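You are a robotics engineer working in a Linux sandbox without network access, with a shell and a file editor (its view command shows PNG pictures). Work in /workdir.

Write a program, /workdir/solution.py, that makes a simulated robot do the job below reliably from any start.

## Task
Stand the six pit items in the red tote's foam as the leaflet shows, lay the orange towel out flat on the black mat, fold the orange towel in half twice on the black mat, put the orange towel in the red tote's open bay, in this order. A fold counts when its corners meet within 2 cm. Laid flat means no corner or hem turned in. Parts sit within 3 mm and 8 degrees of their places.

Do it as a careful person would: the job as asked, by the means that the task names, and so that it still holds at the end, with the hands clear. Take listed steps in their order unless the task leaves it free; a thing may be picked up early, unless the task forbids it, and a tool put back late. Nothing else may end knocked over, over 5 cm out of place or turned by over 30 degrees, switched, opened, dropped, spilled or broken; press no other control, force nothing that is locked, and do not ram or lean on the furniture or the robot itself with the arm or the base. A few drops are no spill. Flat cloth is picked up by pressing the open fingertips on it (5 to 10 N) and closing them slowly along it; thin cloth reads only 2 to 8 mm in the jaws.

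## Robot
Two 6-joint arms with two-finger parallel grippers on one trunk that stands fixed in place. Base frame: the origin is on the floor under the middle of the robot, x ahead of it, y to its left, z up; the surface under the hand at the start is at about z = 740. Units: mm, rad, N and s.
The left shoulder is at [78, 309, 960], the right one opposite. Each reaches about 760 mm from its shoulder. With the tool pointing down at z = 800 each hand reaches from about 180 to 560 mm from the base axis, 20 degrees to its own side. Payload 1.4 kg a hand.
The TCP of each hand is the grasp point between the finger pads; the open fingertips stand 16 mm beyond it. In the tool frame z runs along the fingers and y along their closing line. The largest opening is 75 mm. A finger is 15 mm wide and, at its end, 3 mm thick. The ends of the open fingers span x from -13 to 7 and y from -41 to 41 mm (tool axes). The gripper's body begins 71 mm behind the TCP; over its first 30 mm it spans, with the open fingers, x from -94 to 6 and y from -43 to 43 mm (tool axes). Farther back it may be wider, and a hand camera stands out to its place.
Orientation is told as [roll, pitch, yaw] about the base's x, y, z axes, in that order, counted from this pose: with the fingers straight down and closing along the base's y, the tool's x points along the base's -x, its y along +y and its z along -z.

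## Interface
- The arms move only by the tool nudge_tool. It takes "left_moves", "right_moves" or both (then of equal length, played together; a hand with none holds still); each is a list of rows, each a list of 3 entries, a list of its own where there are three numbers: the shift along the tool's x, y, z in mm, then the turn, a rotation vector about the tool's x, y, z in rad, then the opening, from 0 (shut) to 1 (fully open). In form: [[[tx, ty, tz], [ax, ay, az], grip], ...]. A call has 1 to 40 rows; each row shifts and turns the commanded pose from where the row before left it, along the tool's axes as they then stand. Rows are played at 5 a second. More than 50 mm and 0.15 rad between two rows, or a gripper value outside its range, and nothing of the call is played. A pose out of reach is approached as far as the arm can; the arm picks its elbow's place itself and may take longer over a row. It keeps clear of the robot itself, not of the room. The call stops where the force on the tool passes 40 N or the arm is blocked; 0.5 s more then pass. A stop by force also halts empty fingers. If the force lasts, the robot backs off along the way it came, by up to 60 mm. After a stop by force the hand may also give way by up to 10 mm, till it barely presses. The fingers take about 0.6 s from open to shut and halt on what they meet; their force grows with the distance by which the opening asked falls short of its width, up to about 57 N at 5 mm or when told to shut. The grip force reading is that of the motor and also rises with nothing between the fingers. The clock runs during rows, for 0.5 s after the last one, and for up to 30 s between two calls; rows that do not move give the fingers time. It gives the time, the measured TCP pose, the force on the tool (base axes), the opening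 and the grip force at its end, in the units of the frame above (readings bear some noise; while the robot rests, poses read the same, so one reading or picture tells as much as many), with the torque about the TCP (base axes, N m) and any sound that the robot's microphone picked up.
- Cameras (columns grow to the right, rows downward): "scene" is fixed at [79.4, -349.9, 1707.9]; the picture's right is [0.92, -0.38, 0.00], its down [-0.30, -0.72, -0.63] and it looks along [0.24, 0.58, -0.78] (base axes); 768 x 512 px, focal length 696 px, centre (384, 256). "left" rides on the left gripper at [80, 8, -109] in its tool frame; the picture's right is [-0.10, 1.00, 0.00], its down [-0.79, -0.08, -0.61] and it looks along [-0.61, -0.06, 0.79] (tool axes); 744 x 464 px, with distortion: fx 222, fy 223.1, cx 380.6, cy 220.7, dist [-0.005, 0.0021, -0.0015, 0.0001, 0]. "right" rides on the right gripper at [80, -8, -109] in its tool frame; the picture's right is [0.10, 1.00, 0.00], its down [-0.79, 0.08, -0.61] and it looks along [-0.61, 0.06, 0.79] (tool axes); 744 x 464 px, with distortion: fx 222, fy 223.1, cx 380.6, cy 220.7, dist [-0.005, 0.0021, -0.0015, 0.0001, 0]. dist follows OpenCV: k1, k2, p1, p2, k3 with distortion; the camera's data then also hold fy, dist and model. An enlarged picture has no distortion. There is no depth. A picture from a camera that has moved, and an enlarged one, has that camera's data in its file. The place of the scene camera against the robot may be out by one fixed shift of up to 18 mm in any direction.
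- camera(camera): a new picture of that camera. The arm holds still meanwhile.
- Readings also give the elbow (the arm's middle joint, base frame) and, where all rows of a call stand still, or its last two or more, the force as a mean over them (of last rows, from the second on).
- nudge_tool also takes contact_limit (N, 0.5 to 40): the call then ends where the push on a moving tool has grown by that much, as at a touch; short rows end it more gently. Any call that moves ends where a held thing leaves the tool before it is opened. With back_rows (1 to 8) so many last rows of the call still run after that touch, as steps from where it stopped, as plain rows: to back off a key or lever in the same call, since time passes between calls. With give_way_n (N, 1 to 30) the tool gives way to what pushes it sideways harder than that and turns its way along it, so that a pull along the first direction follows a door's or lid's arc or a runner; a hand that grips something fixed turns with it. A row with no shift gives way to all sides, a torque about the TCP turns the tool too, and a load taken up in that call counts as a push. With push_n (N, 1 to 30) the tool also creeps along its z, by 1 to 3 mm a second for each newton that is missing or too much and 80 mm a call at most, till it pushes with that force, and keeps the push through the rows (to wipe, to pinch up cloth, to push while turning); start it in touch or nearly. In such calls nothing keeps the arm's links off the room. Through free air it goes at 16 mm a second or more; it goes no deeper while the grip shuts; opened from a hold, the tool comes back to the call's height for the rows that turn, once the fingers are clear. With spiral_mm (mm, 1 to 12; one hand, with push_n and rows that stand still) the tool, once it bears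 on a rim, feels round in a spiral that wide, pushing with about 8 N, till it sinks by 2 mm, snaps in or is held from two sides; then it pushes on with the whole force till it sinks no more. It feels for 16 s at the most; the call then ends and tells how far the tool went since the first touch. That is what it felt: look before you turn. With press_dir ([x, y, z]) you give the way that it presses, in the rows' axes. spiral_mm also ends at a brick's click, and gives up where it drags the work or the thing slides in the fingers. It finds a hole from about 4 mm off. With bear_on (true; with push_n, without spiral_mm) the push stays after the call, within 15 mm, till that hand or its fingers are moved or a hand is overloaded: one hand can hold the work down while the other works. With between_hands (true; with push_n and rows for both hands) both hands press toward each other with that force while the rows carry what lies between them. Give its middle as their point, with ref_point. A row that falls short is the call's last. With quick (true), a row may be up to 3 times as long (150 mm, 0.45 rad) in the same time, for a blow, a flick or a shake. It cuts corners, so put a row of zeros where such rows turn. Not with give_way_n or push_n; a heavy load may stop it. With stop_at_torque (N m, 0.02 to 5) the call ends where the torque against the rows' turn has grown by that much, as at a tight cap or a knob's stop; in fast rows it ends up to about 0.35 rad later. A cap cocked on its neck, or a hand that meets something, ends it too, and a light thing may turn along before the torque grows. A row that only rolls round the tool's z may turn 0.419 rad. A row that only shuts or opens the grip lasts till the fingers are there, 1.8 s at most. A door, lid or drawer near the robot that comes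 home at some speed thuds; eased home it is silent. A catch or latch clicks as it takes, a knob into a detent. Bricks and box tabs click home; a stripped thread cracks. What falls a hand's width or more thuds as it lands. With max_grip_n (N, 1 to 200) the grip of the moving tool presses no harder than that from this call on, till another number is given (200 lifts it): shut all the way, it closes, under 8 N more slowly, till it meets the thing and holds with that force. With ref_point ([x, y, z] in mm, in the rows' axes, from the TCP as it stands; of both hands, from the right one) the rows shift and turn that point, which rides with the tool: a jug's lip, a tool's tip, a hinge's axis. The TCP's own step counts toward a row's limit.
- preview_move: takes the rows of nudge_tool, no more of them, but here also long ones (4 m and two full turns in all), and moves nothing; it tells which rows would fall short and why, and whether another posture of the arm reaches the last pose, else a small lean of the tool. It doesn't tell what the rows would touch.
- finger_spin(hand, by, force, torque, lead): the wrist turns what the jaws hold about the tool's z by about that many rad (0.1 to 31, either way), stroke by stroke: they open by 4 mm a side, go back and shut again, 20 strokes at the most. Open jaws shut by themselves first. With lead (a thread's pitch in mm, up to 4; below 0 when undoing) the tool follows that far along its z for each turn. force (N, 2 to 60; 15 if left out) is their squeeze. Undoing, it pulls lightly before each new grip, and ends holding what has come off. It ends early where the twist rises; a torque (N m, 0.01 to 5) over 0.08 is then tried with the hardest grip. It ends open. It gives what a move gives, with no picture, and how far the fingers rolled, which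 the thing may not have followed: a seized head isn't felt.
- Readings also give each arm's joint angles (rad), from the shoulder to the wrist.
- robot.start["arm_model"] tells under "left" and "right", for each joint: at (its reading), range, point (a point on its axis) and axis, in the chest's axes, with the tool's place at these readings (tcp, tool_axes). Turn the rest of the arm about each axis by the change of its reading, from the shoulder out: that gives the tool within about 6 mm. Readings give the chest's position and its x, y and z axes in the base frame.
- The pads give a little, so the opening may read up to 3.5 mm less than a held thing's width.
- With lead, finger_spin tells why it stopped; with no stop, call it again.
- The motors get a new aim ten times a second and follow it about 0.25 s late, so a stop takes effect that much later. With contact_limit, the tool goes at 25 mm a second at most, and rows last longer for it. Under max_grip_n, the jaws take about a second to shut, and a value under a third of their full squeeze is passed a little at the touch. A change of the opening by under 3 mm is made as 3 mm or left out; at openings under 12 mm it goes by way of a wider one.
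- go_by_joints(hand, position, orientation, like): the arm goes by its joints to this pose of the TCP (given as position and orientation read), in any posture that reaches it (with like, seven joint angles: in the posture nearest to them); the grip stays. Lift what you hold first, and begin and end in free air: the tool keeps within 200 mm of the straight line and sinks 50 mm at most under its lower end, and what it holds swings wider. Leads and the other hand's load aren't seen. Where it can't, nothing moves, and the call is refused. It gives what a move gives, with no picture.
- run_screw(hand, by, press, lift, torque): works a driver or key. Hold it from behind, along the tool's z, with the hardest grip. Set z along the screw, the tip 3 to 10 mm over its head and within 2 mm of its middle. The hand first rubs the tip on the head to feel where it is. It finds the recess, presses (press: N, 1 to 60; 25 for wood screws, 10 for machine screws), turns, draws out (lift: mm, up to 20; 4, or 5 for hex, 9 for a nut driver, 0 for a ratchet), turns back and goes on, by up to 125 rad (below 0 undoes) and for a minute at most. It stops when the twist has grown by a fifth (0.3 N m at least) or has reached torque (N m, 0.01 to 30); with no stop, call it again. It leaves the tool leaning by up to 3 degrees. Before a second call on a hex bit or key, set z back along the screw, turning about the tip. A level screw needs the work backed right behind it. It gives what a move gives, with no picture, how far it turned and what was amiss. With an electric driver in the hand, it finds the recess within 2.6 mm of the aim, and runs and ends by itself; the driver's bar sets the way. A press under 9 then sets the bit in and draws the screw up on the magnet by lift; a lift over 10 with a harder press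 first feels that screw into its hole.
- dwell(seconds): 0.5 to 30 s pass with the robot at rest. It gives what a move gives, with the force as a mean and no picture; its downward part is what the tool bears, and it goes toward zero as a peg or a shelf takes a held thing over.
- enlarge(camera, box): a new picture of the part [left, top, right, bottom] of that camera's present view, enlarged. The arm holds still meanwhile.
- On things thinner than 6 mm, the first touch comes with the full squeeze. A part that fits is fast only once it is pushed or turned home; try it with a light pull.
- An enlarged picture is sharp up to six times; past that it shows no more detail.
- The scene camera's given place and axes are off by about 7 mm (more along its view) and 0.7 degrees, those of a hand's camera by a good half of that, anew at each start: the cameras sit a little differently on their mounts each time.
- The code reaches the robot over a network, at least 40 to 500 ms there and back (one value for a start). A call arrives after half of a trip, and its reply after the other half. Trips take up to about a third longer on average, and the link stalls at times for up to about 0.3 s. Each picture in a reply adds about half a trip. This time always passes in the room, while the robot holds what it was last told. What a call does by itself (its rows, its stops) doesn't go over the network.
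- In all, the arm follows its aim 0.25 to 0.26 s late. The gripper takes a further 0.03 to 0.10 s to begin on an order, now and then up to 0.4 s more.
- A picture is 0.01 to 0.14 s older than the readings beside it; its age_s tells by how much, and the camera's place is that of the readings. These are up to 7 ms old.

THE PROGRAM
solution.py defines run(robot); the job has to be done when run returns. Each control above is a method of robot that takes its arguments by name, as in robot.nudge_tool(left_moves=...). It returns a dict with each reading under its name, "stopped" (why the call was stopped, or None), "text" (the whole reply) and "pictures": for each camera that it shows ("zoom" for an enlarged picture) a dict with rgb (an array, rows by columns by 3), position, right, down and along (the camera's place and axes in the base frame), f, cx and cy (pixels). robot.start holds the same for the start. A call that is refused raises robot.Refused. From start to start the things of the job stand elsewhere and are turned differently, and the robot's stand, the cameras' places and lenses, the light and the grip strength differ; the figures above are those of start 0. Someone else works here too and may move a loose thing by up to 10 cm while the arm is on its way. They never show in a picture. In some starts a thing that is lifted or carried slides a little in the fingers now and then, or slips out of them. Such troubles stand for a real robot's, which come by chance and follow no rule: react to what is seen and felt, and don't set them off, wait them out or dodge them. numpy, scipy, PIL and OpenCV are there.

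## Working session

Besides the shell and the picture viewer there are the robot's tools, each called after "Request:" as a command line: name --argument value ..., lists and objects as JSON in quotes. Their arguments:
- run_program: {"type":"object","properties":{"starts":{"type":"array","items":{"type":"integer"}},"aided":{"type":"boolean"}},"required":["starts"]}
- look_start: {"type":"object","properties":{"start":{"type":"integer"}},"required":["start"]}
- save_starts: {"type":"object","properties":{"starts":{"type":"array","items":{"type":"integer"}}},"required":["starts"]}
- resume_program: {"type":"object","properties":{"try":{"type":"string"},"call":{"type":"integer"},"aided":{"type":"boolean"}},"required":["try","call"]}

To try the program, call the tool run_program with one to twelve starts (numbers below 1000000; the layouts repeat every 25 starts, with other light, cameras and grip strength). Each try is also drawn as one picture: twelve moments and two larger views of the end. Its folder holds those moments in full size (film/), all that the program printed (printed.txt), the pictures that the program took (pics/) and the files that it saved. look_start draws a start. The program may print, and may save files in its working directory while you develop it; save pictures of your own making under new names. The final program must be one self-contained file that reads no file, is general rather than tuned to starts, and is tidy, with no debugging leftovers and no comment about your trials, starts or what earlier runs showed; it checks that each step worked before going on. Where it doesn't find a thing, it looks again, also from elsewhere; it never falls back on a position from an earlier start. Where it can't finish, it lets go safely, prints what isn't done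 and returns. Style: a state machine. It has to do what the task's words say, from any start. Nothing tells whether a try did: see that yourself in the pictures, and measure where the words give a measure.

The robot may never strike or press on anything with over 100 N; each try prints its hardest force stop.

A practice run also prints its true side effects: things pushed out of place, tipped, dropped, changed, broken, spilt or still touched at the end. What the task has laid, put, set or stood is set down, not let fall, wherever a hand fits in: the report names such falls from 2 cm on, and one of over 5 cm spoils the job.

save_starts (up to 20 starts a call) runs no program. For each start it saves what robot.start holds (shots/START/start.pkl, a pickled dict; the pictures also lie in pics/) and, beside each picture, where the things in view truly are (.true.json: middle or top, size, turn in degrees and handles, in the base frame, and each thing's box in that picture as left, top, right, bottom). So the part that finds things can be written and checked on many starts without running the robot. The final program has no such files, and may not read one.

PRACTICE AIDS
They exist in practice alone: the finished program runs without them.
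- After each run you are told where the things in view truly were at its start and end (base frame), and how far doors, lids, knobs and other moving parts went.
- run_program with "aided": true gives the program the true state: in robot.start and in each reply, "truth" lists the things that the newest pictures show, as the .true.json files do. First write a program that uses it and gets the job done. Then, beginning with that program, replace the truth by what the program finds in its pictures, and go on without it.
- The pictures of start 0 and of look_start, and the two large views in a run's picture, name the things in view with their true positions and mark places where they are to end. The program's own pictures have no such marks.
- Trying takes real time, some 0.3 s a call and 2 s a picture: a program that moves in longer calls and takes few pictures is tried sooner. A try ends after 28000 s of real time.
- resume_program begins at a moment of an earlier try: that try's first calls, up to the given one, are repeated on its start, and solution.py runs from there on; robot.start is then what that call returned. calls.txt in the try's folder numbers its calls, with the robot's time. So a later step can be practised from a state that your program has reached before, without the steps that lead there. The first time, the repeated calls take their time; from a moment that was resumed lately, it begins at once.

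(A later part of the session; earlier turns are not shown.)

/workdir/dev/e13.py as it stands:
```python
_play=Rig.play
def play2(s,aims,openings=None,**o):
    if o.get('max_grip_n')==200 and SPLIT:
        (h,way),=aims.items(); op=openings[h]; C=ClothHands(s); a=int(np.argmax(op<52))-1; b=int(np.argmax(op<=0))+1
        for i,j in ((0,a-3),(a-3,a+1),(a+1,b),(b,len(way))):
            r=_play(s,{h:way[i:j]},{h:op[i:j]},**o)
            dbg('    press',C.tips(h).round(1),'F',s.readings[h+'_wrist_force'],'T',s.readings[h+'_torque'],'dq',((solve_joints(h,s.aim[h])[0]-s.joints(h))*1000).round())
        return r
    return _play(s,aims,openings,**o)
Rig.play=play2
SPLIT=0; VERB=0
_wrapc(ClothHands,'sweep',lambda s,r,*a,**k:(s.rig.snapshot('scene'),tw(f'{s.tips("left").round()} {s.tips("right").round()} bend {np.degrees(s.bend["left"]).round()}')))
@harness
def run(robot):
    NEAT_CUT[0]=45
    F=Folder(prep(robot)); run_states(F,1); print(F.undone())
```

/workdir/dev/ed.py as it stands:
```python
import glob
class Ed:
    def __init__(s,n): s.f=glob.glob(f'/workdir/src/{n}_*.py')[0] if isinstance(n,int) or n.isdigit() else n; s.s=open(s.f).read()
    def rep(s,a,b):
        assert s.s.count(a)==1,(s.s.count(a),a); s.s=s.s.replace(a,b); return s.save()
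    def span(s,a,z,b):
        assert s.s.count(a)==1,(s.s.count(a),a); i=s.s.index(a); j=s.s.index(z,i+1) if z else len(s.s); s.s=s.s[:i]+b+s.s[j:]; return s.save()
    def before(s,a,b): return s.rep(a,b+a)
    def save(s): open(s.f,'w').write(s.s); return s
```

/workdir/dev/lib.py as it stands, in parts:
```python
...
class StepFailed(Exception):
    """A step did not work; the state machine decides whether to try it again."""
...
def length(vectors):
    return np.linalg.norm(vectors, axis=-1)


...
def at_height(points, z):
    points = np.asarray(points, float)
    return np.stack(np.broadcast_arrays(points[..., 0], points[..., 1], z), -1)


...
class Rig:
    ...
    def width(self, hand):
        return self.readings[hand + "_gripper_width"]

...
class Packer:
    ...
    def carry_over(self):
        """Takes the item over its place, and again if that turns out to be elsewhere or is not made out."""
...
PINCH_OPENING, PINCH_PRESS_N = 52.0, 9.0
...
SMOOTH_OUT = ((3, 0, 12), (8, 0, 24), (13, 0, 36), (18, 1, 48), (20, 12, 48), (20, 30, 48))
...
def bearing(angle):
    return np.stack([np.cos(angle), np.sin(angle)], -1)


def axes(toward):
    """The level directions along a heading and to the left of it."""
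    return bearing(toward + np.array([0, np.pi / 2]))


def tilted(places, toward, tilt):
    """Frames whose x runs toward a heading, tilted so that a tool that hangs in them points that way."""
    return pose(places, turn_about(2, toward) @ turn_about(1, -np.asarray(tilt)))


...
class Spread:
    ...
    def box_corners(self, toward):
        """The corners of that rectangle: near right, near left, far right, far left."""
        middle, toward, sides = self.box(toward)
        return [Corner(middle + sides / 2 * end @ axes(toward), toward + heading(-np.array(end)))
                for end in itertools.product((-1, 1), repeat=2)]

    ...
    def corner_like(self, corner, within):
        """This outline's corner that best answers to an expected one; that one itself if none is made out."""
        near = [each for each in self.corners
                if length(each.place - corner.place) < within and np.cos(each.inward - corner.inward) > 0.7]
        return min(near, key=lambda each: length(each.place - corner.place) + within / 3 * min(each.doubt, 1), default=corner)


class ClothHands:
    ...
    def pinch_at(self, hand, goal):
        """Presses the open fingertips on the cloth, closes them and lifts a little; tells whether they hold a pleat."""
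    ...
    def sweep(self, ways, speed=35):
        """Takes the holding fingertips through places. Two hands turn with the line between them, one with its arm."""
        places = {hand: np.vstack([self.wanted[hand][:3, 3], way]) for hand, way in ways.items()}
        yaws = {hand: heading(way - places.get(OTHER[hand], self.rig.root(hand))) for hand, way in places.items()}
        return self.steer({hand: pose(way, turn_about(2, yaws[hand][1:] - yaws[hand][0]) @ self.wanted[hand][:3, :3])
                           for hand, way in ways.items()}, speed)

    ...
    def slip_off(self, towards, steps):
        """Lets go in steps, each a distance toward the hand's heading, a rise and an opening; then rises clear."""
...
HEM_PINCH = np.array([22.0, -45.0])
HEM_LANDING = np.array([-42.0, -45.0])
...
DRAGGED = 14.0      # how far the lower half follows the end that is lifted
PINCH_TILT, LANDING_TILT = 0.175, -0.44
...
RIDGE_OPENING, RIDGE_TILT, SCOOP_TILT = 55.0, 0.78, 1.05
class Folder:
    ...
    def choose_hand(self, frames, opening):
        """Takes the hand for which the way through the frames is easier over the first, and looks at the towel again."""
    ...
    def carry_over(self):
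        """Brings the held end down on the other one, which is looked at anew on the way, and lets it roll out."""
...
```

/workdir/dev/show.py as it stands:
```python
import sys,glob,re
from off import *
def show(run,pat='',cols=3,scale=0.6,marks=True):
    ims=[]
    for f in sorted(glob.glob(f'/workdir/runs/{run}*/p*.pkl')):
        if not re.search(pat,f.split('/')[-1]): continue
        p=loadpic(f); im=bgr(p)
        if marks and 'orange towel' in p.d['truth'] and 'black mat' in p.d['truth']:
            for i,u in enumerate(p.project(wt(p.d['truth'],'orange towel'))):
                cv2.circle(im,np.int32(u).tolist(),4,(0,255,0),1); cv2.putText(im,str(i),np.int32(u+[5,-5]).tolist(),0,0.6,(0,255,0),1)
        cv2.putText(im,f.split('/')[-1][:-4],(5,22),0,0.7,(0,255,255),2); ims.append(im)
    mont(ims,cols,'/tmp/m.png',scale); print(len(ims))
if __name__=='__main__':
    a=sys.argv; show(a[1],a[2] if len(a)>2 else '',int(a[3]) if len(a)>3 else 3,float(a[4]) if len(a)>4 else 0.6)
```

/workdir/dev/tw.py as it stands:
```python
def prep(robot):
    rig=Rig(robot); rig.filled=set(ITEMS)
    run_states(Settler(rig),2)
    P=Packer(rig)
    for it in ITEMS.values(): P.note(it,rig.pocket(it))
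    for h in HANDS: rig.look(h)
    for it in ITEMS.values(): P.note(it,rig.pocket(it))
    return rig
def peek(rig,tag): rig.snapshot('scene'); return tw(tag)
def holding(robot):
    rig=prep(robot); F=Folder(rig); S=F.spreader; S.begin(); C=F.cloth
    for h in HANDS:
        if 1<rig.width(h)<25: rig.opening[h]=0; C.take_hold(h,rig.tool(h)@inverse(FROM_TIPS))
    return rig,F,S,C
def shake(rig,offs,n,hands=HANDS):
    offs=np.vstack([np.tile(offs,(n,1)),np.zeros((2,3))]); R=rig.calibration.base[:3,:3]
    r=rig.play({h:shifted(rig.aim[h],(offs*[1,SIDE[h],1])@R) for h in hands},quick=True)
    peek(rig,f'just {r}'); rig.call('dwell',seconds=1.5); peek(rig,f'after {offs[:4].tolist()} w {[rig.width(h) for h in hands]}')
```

```bash
cd /workdir/dev; ./T 079 170 | head -70
```

```text
== /workdir/runs/079_start53/log.txt
STATE begin call 0 real 0
STATE look_at_fingers call 3 real 8
STATE begin call 7 real 14
STATE inspect call 7 real 14
 BOX 0.96 [-6 -9] [397 285] (-154,-199 0.7T) (-141,185 0.6T) (133,185 0.0T) (121,-209 1.2T)
TOWEL [[-142,183,3],[-151,-197,6],[116,-210,3],[133,185,3]] 1.0
 NEAT 0 True cut [6,8,13,8]
STATE take_hem call 13 real 22
 corner [-154 -199] true-seen [3,2,6]
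 corner [-141 185] true-seen [-1,-2,3]
 corner [-154 -199] true-seen [3,2,6]
 PINCH right [-131 -176] closing 88.0 lean -0.0 width 4.1 tips [-136 -177 27] true [-18,-15,36]
 corner [-149 167] true-seen [-3,-1,3]
 PINCH left [-139 146] closing 88.0 lean -0.0 width 4.4 tips [-141 135 32] true [-16,-10,38]
STATE lay_under call 30 real 74
TOWEL [-149 176 275] [-148 -133 274] bend [[ 0 -18 0]] [[-165,178,275],[-166,-146,275],[-133,-166,81],[-133,220,84]] 0.25
TOWEL [-23 177 126] [ -17 -131 125] bend [[0 0 0]] [[-37,178,131],[-31,-145,131],[-79,-174,7],[-83,223,4]] 0.43
TOWEL [ 32 179 78] [ 34 -130 85] bend [[0 0 0]] [[17,179,82],[18,-143,91],[-78,-174,8],[-81,223,4]] 0.6
 LAY l [-145 185 280] [ 40 185 90] at [ 32 179 78] r [-145 -145 280] [ 40 -145 90] at [ 34 -130 85]
STATE bring_back call 37 real 96
 UNSEEN corner [-60 220] true-seen [77,-41,82] [-21,3,4]
 UNSEEN corner [ -60 -180] true-seen [78,37,91] [-18,6,8]
TOWEL [-14 179 67] [ 7 -127 78] bend [[0 0 0]] [[-28,181,72],[-5,-142,85],[-78,-174,8],[-81,223,4]] 0.56
 corner [-81 223] true-seen [52,-42,72] [0,0,4]
 UNSEEN corner [ -60 -180] true-seen [54,38,85] [-18,6,8]
TOWEL [-62 181 41] [ -25 -124 50] bend [[0 0 0]] [[-76,182,47],[-37,-140,57],[-78,-174,8],[-81,223,4]] 0.51
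 corner [-79 223] true-seen [3,-41,47] [-2,0,4]
 UNSEEN corner [ -60 -180] true-seen [23,40,57] [-18,6,8]
TOWEL [-71 181 17] [ -42 -125 13] bend [[0 0 0]] [[-86,182,23],[-54,-141,21],[-78,-174,8],[-81,223,4]] 0.51
TOWEL [-77 215 107] [ -44 -160 105] bend [[0 0 0]] [[-89,221,5],[-59,-173,11],[-78,-173,5],[-82,225,3]] 0.52
STATE check_folds call 54 real 138
 BOX 0.48 [-17 25] [399 142] (-79,-165 6.5T) (-91,224 1.7T) (53,224 0.0) (56,-174 4.0)
TOWEL [[-89,221,5],[-59,-173,11],[-78,-173,5],[-82,225,3]] 0.52
 GAP survey pairs [[19,0,6],[-7,-4,2]] at [ -78 -173 5]
 NEAT 1 True cut [11,3,1,1]
STATE take_end call 61 real 148
 corner [ -79 -165] true-seen [20,-8,11] [1,-8,5]
 corner [-91 224] true-seen [2,-3,5] [9,1,3]
 corner [ -77 -165] true-seen [18,-8,11] [-1,-8,5]
 PINCH left [ -32 -143] closing 91.0 lean 0.0 width 4.1 tips [ -34 -140 24] true [-16,-14,29] [-49,-39,8]
STATE carry_over call 69 real 181
 corner [-94 211] true-seen [0,-5,5] [7,2,3]
 corner [-93 212] true-seen [-1,-6,5] [27,-104,85] [6,1,3]
 corner [-92 212] true-seen [-2,-6,5] [20,-75,60] [5,1,3]
TOWEL [-55 200 124] [-227 -545 237] bend [[0 0 0]] [[-95,206,7],[-76,212,28],[-129,96,3],[-87,213,3]] 0.33
STATE check_folds call 81 real 214
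 BOX 0.27 [-44 96] [239 174] (-91,-25 1.4) (-126,94 9.1T) (-94,211 7.7T) (43,217 0.3) (41,24 2.2)
TOWEL [[-95,206,7],[-76,212,28],[-129,96,3],[-87,213,3]] 0.33
 GAP survey 127 [[42,117,0],[34,110,4],[53,116,25]] at [-129 96 3]
 NEAT 2 False cut [36,38,45,2]
Setback: the corners of the fold do not meet.
```

```bash
cd /workdir/dev; python3 show.py 079_start53 'p0(3[8-9]|[4-7])' 5 0.4
```

```text
15
```

View /tmp/m.png

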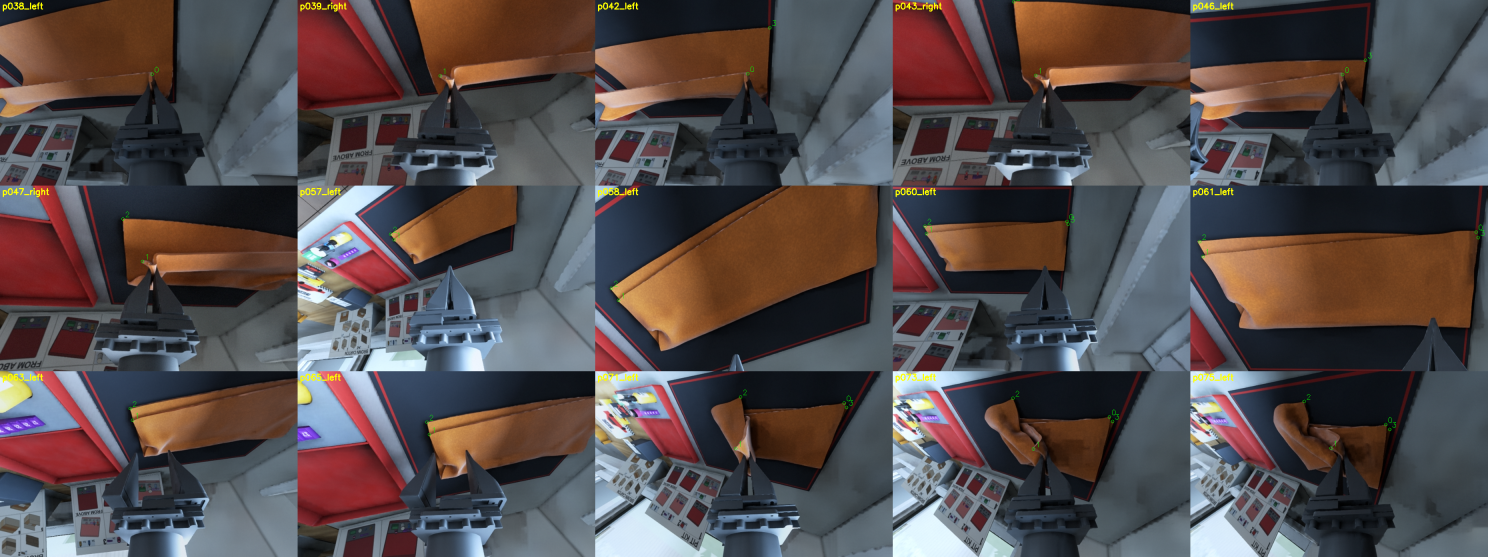

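```bash
cd /workdir/dev; cat > e_.py <<'EOF'
from ed import Ed
e=Ed(55)
e.rep("BRING_BACK = ((130, 45, 75), (25, 15, 48), (15, 0, 16))","BRING_BACK = ((130, 40, 70), (100, 15, 48), (50, 0, 16))")
e.rep("HEM_PINCH = np.array([22.0, -45.0])\nHEM_LANDING = np.array([-42.0, -45.0])","HEM_PINCH, TWO_LAYERS = 19.0, 5.6\nHEM_LANDING = np.array([-39.0, -45.0])")
e.rep("length(lines.middle) / 150","abs(lines.middle).sum(1) / 150")
e.span("    def take_end(","    def carry_over(",'''    def end_frame(self, through, ahead, z, tilt):
        """A frame by the towel's end that is nearer to the tote, on the line along the towel through a place."""
        along, beside = axes(self.toward) @ (self.spread.rim - through).T
        end = np.percentile(along[abs(beside) < 18], 15)
        return tilted(at_height(through + (end + ahead) * bearing(self.toward), z), self.toward, tilt)

    def take_end(self):
        cloth = self.cloth
        corner, mate = (self.spread.corner_like(corner, 25) for corner in self.spread.box_corners(self.toward)[1::2])
        self.mate = replace(mate, place=mate.place - DRAGGED * bearing(self.toward))
        through, landing = [corner.place, self.mate.place] + HEM_LANDING @ axes(self.toward)
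        hand = self.choose_hand([self.end_frame(through, HEM_PINCH, 0, PINCH_TILT),
                                 tilted(at_height(landing, 35), self.toward, LANDING_TILT)], PINCH_OPENING)
        if not cloth.pinch_at(hand, self.end_frame(through, HEM_PINCH, 0, PINCH_TILT) @ self.grip):
            raise StepFailed("the fingers did not get the towel's end")
        if self.rig.width(hand) < TWO_LAYERS:
            cloth.sweep({hand: [at_height(cloth.wanted[hand][:2, 3], 18)]}, speed=10)
            cloth.slip_off({hand: self.toward + np.pi}, SMOOTH_OUT)
            raise StepFailed("the fingers got only the upper layer")
        return self.carry_over

''')
e.span("        ahead, beside = axes(self.toward) @ (self.spread.rim - self.place).T","\n    def take_ridge",'''        return self.end_frame(self.place, *RIDGE_OPENING / 2 * bearing(SCOOP_TILT), SCOOP_TILT)
''')
EOF
python3 e_.py; python3 build.py tw.py ttrace.py e13.py
```

```text
(no output)
```

Request:
resume_program --try "075_start53" --call 301 --aided true

```text
start 53: the program ran to its end; ended at 652 s after 112 calls; force stops 0; side effects: none; picture: runs/080_start53/film.png
truly, at the start (base frame, mm): yellow oil bottle middle [509.0, 101.0, 781.0], turned -39.0 degrees; blue cleaner bottle middle [441.0, 123.0, 778.0], turned 15.0 degrees; clear wheel tube middle [567.0, 47.0, 766.0], turned -61.0 degrees; green battery tin middle [308.0, 168.0, 759.0], turned 118.0 degrees; purple step gauge middle [334.0, -5.0, 756.0], turned 116.0 degrees; pink grease pot middle [354.0, 104.0, 759.0], turned -4.0 degrees; orange towel middle [467.0, 226.0, 769.0], its own corners [[385.0, 270.0, 745.0], [477.0, 152.0, 745.0], [413.0, 222.0, 804.0], [565.0, 315.0, 745.0]], 21% lying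 open; black mat top [435.0, 160.0, 742.0], turned -90.0 degrees; red tote's open bay top [471.0, -230.0, 744.0], turned -90.0 degrees; red tote middle [425.0, -230.0, 754.0], turned -90.0 degrees
truly, at the end (base frame, mm): yellow oil bottle middle [304.0, -137.0, 793.0], turned -100.0 degrees; blue cleaner bottle middle [305.0, -188.0, 790.0], turned 163.0 degrees; clear wheel tube middle [304.0, -242.0, 778.0], turned -104.0 degrees; green battery tin middle [303.0, -308.0, 771.0], turned -91.0 degrees; purple step gauge middle [347.0, -195.0, 768.0], turned -91.0 degrees; pink grease pot middle [347.0, -290.0, 771.0], turned -58.0 degrees; orange towel middle [465.0, -218.0, 756.0], its own corners [[402.0, -120.0, 753.0], [400.0, -120.0, 764.0], [395.0, -136.0, 764.0], [404.0, -120.0, 747.0]], 27% lying open; black mat top [435.0, 160.0, 742.0], turned -90.0 degrees; red tote's open bay top [471.0, -231.0, 744.0], turned -90.0 degrees; red tote middle [424.0, -230.0, 754.0], turned -90.0 degrees; shipping label middle [508.0, -505.0, 815.0], turned -90.0 degrees; black motor box middle [340.0, -470.0, 758.0], turned 7.0 degrees; label feeder middle [546.0, -505.0, 777.0], turned -90.0 degrees; yellow wheel box middle [348.0, -545.0, 755.0], turned -4.0 degrees; pit kit leaflet middle [739.0, -164.0, 873.0], turned -87.0 degrees; white shell box middle [395.0, -630.0, 774.0], turned 0.0 degrees
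truly, parts that move: second window handle turns from 0 (shut) to 90 (open) degrees: 0 at the start, 0 to 0 on the way, 0 at the end
real 284 s
```

```bash
cd /workdir/dev; ./T 080 170 | sed -n '/STATE lay_under/,$p' | head -70
```

```text
STATE lay_under call 31 real 83
TOWEL [-149 157 274] [-148 -154 276] bend [[ 0 -18 0]] [[-163,157,270],[-171,-154,272],[-127,-193,83],[-138,193,79]] 0.25
TOWEL [-20 158 124] [ -17 -152 130] bend [[0 0 0]] [[-34,157,123],[-38,-153,131],[-74,-204,7],[-95,191,4]] 0.43
TOWEL [ 32 160 78] [ 36 -150 92] bend [[0 0 0]] [[17,159,76],[15,-151,93],[-73,-205,7],[-94,191,4]] 0.59
 LAY l [-145 165 280] [ 40 165 90] at [ 32 160 78] r [-145 -165 280] [ 40 -165 90] at [ 36 -150 92]
STATE bring_back call 38 real 107
 UNSEEN corner [-60 200] true-seen [77,-41,76] [-34,-9,4]
 UNSEEN corner [ -60 -200] true-seen [75,49,93] [-13,-5,7]
TOWEL [-17 160 61] [ 5 -146 77] bend [[0 0 0]] [[-32,161,62],[-15,-149,77],[-73,-204,8],[-94,191,4]] 0.55
 corner [-94 192] true-seen [62,-31,62] [0,-1,4]
 corner [ -73 -206] true-seen [58,57,77] [0,2,8]
TOWEL [-75 153 42] [ -38 -153 44] bend [[0 0 0]] [[-90,153,42],[-58,-157,45],[-73,-204,8],[-94,191,4]] 0.5
 corner [-93 192] true-seen [3,-39,42] [-1,-1,4]
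 corner [ -71 -206] true-seen [13,49,45] [-2,2,8]
TOWEL [-83 152 17] [ -52 -153 13] bend [[0 0 0]] [[-98,153,17],[-71,-157,15],[-73,-204,8],[-94,191,4]] 0.5
TOWEL [-88 186 106] [ -54 -190 105] bend [[0 0 0]] [[-100,182,12],[-73,-202,10],[-74,-205,4],[-96,190,4]] 0.51
STATE check_folds call 55 real 145
 BOX 0.47 [-21 -5] [398 142] (-74,-201 0.0T) (-104,189 7.9T) (39,198 0.0) (63,-200 0.0)
TOWEL [[-100,182,12],[-73,-202,10],[-74,-205,4],[-96,190,4]] 0.51
 GAP survey pairs [[1,3,6],[-4,-8,8]] at [ -74 -205 4]
 NEAT 1 True cut [9,7,1,1]
STATE take_end call 62 real 157
 corner [ -74 -201] true-seen [1,-1,10] [0,-4,4]
 corner [-104 189] true-seen [4,-7,12] [8,1,4]
 PINCH left [ -30 -181] closing 93.0 lean 6.0 width 8.2 tips [ -34 -176 31] true [-38,-17,32] [-40,-17,24]
STATE carry_over call 70 real 180
 corner [-97 181] true-seen [-5,-6,11] [0,4,4]
 corner [-97 183] true-seen [-5,-8,11] [0,2,4]
 corner [-100 184] true-seen [-2,-8,11] [13,-79,58] [10,-83,51] [3,1,4]
TOWEL [-59 178 128] [-226 -545 235] bend [[0 0 0]] [[-93,193,13],[-94,190,40],[-98,180,36],[-91,194,4]] 0.28
STATE check_folds call 82 real 215
 BOX 0.22 [-30 99] [193 140] (-96,3 0.0) (-94,192 9.0T) (42,194 0.4) (38,10 0.3)
TOWEL [[-93,193,13],[-94,190,40],[-98,180,36],[-91,194,4]] 0.28
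 GAP survey 15 [[-2,-1,9],[-7,-14,32],[-3,-4,36]] at [-91 194 4]
 NEAT 2 True cut [5,6,10,3]
STATE take_ridge call 88 real 224
 PINCH right [-32 20] closing 89.0 lean 0.0 width 7.8 tips [-35 -8 22] true
STATE draw_into_bay call 100 real 245
TOWEL [-220 224 239] [ 33 -479 109] bend [[0 0 0]] [[-33,-280,11],[-35,-280,22],[-40,-296,22],[-31,-280,5]] 0.27
STATE check_bay call 106 real 276
 BOX 0.24 [ 30 -382] [201 143] (-35,-481 1.0) (-34,-280 5.0T) (104,-282 1.2) (100,-475 0.7)
TOWEL [[-33,-280,11],[-35,-280,22],[-40,-296,22],[-31,-280,5]] 0.27
 GAP survey 18 [[-2,0,6],[-4,0,17],[-9,-16,17]] at [ -31 -280 5]
```

```bash
cd /workdir; ls; ls runs | tail -20; wc -l src/*.py
```

```text
dev
old
pics
runs
shots
solution.py
src
start0
074_start31
074_start38
074_start39
074_start43
074_start45
075_start50
075_start51
075_start53
075_start56
075_start62
075_start63
075_start64
075_start65
075_start70
075_start72
076_start56
077_start56
078_start56
079_start53
080_start53
    19 src/00_head.py
   181 src/10_arm.py
   179 src/20_picture.py
   306 src/25_station.py
   470 src/30_rig.py
   231 src/35_finding.py
   441 src/40_items.py
   395 src/45_cloth.py
   230 src/50_towel.py
   168 src/55_folding.py
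    62 src/90_main.py
  2682 total
```

```bash
cd /workdir/dev; cat build.py; cat full.py; cat ttrace.py; cat T; cat V
```

```text
import glob,sys,symtable,builtins,ast,re
parts=[open(f).read().rstrip()+'\n' for f in sorted(glob.glob('/workdir/src/*.py'))]
code='\n\n'.join(parts)
open('/workdir/dev/lib.py','w').write(code)
def check(code):
    top=symtable.symtable(code,'s','exec')
    known={s.get_name() for s in top.get_symbols() if s.is_assigned() or s.is_imported() or s.is_namespace()}|set(dir(builtins))
    def walk(t):
        for s in t.get_symbols():
            if s.is_referenced() and (s.is_global() or t is top) and s.get_name() not in known|{'self'}: print('UNDEFINED',s.get_name(),'in',t.get_name())
        for c in t.get_children(): walk(c)
    walk(top)
    tree=ast.parse(code)
    defined=set(re.findall(r'def (\w+)',code))|set(re.findall(r'^    (\w+)(?:, (?:\w+))* ?[:=]',code,re.M))
    for n in ast.walk(tree):
        if isinstance(n,ast.Attribute) and isinstance(n.ctx,ast.Store): defined.add(n.attr)
    for n in ast.walk(tree):
        if isinstance(n,ast.Attribute) and n.attr not in defined:
            v=n.value; nm=v.id if isinstance(v,ast.Name) else v.attr if isinstance(v,ast.Attribute) else None
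            if nm in('self','rig','picture','calibration','item','transfer','cloth'): print('NO ATTR',nm,n.attr,n.lineno)
if len(sys.argv)>1:
    if sys.argv[1]!='final':
        code+='\n\n'+open('/workdir/dev/harness.py').read()+''.join('\n\n'+open(f).read() for f in sys.argv[1:])
    open('/workdir/solution.py','w').write(code)
    compile(code,'solution.py','exec')
check(code)
def _trace(cls):
    for n,f in list(vars(cls).items()):
        if n in('begin','choose','search','hover','pick','carry_over','insert','set_down','release','draw_tote_out','finish','slide_tote_back','recover','put_aside'):
            def g(self,f=f,n=n):
                it=getattr(self,'item',None); dbg('STATE',n,it.name if it else '',wtruth(it.name) if it else ''); return f(self)
            setattr(cls,n,g)
_plan=Packer.plan
def _plan2(self,*a):
    t=time.time(); tr=_plan(self,*a); T=tr.start@tr.grasp; E=tr.end@tr.grasp
    dbg('PLAN',self.item.name,tr.hand,'lean',np.degrees(np.arcsin(-T[2,0])),np.degrees(np.arcsin(-E[2,0])),'w',tr.width,tr.into_pocket,tr.start[:3,3],tr.start[2,:3],'->',tr.end[:3,3],tr.end[2,:3],time.time()-t); return tr
Packer.plan=_plan2
_fi=fit_item
def fit_item(p,it,F,cov):
    G,fit=_fi(p,it,F,cov)
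    who=sys._getframe(1).f_code.co_name
    if who not in('find_item','match') or who=='match' and cov[0,0]<0.001: dbg('    ',who,it.name,fit.matched,fit.share,np.degrees(fit.change[:3]),fit.change[3:],'mid',carry(G,np.array([[0,0,it.height/2]]))[0],'tilt',np.degrees(np.arccos(min(1,G[2,2]))),wtruth(it.name))
    return G,fit
_fd=find_item
def find_item(p,it,tote,tipped=False,expected=None):
    c,F=_fd(p,it,tote,tipped,expected)
    if tipped: dbg('     find',it.name,c,*(() if F is None else (carry(F,np.array([[0,0,it.height/2]]))[0],F[2,:3])),wtruth(it.name))
    return c,F
_run=run
@harness
def run(robot):
    _run(robot)
LIMIT=2700; VERB=0
def tw(tag=''):
    r=wtruth('orange towel')
    if r is None: return
    c,o=r; dbg('TOWEL',tag,c.astype(int).tolist(),o); return c
def film(rig,tag='',cam='scene'):
    if 'orange towel' not in SPY.truth: return
    p=rig.look(cam); return tw(tag)
def _wrapc(cls,n,after=None,before=None):
    f=getattr(cls,n)
    def g(self,*a,**k):
        if before: before(self,*a,**k)
        r=f(self,*a,**k)
        if after: after(self,r,*a,**k)
        return r
    setattr(cls,n,g)
def _cs(c):
    r=wtruth('orange towel'); return f'({c.place[0]:.0f},{c.place[1]:.0f} {c.doubt:.1f}{"T" if r and length(r[0][:,:2]-c.place).min()<11 else ""})'
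_wrapc(Spread,'__init__',lambda s,r,*a,**k:VERB and (dbg('  SPREAD area %.2f open %d'%(s.area/112000,s.open_ended.sum()),*map(_cs,s.corners)),tw()))
_wrapc(ClothHands,'take_hold',before=lambda s,h,T:dbg('  PINCH',h,T[:2,3].round(),'closing',np.degrees(heading(T[:3,1])).round(),'lean',np.degrees(np.arcsin(-T[2,0])).round(),'width',s.rig.width(h),'tips',s.tips(h).round(),'true',*_near(T[:2,3])))
_wrapc(ClothHands,'stretch',lambda s,r,*a,**k:(dbg('  SPAN',r),film(s.rig,'stretched')))
def gap(tag):
    if 'orange towel' not in SPY.truth: return
    c=wtruth('orange towel')[0]; c=c[np.lexsort((c[:,2],(c[:,1]-c[:,1].min())//200))]; g=max(length(a[:2]-b[:2]) for a in c for b in c)
    dbg('   GAP',tag,*([int(g),(c[1:]-c[0]).astype(int).tolist()] if g<150 else ['pairs',(c[1::2]-c[::2]).astype(int).tolist()]),'at',c[0])
_wrapc(ClothHands,'steer',lambda s,r,ways,*a,**k:(VERB or max(length(r[h][:3,3]-s.tips(h)) for h in ways)>25) and dbg('  steered',*[f'{h[0]} {r[h][:3,3].round()} {s.tips(h).round()} bend {np.degrees(length(s.bend[h].ravel())):.0f} w{s.rig.width(h)}' for h in ways]))
_wrapc(ClothHands,'survey',lambda s,r,*a,**k:(dbg('  BOX %.2f'%(r.area/112000),*[np.round(x) for x in r.box(np.pi/2)[::2]],*map(_cs,r.corners)),tw(),gap('survey') if len(a)>1 else 0))
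def _near(p):
    r=wtruth('orange towel')
    return [] if r is None else [(c-at_height(p,0.)).round().astype(int).tolist() for c in r[0] if length(c[:2]-p)<110]
_wrapc(Spread,'corner_like',lambda s,r,c,*a:dbg('  corner' if r is not c else '  UNSEEN corner',r.place.round(),'true-seen',*_near(r.place)))
_wrapc(Spread,'is_neat',lambda s,r,f,*a:dbg('  NEAT',f,r,'cut',[int(length(s.rim-c.place).min()) for c in s.box_corners(0.)]))
_wrapc(ClothHands,'lay',lambda s,r,ways,*a:dbg('  LAY',*[f'{h[0]} {w[0].round()} {w[-1].round()} at {s.tips(h).round()}' for h,w in ways.items()]))
def _rs(machine,patience):
    state=machine.begin
    while state is not None and patience>0 and time.time()-SPY.t0<LIMIT:
        it=getattr(machine,'item',None)
        dbg('STATE',state.__name__,it.name if it else '',wtruth(it.name) if it else '','call',SPY.n,'real %.0f'%(time.time()-SPY.t0))
        try: state=state()
        except StepFailed as failure:
            print(f"Setback: {failure}."); state,patience=machine.recover,patience-1
run_states=_rs
#!/bin/bash
for f in /workdir/runs/$1*/log.txt; do echo "== $f"; grep -v "^ *\[\|fix \|^ *[~^]*$" $f | sed 's/, /,/g;s/\.\([] ]\)/\1/g;s/  */ /g' | awk '$0!=p{print} {p=$0}' | cut -c1-${2:-170}; done
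#!/bin/bash
for s in "$@"; do echo "==== $s"; ./T $s 200 | sed -n '/STATE inspect/,$p' | grep -v "STATE inspect\|STATE choose\|^TOWEL\|steered\|PINCH\|corner \[\|NEAT\|LAY" | sed 's/ call.*//;s/STATE //' | tr '\n' ' ' | sed 's/ BOX/\n/g' | sed -E 's/ \(-?[0-9]+,-?[0-9]+ ([3-9]|[0-9][0-9])\.[0-9]\)//g' | awk '$0!=p{print} {p=$0}'| cut -c1-260; done
```

```bash
cd /workdir/dev; python3 build.py ttrace.py full.py; cp -r ../src ../old/src081
```

```text
(no output)
```

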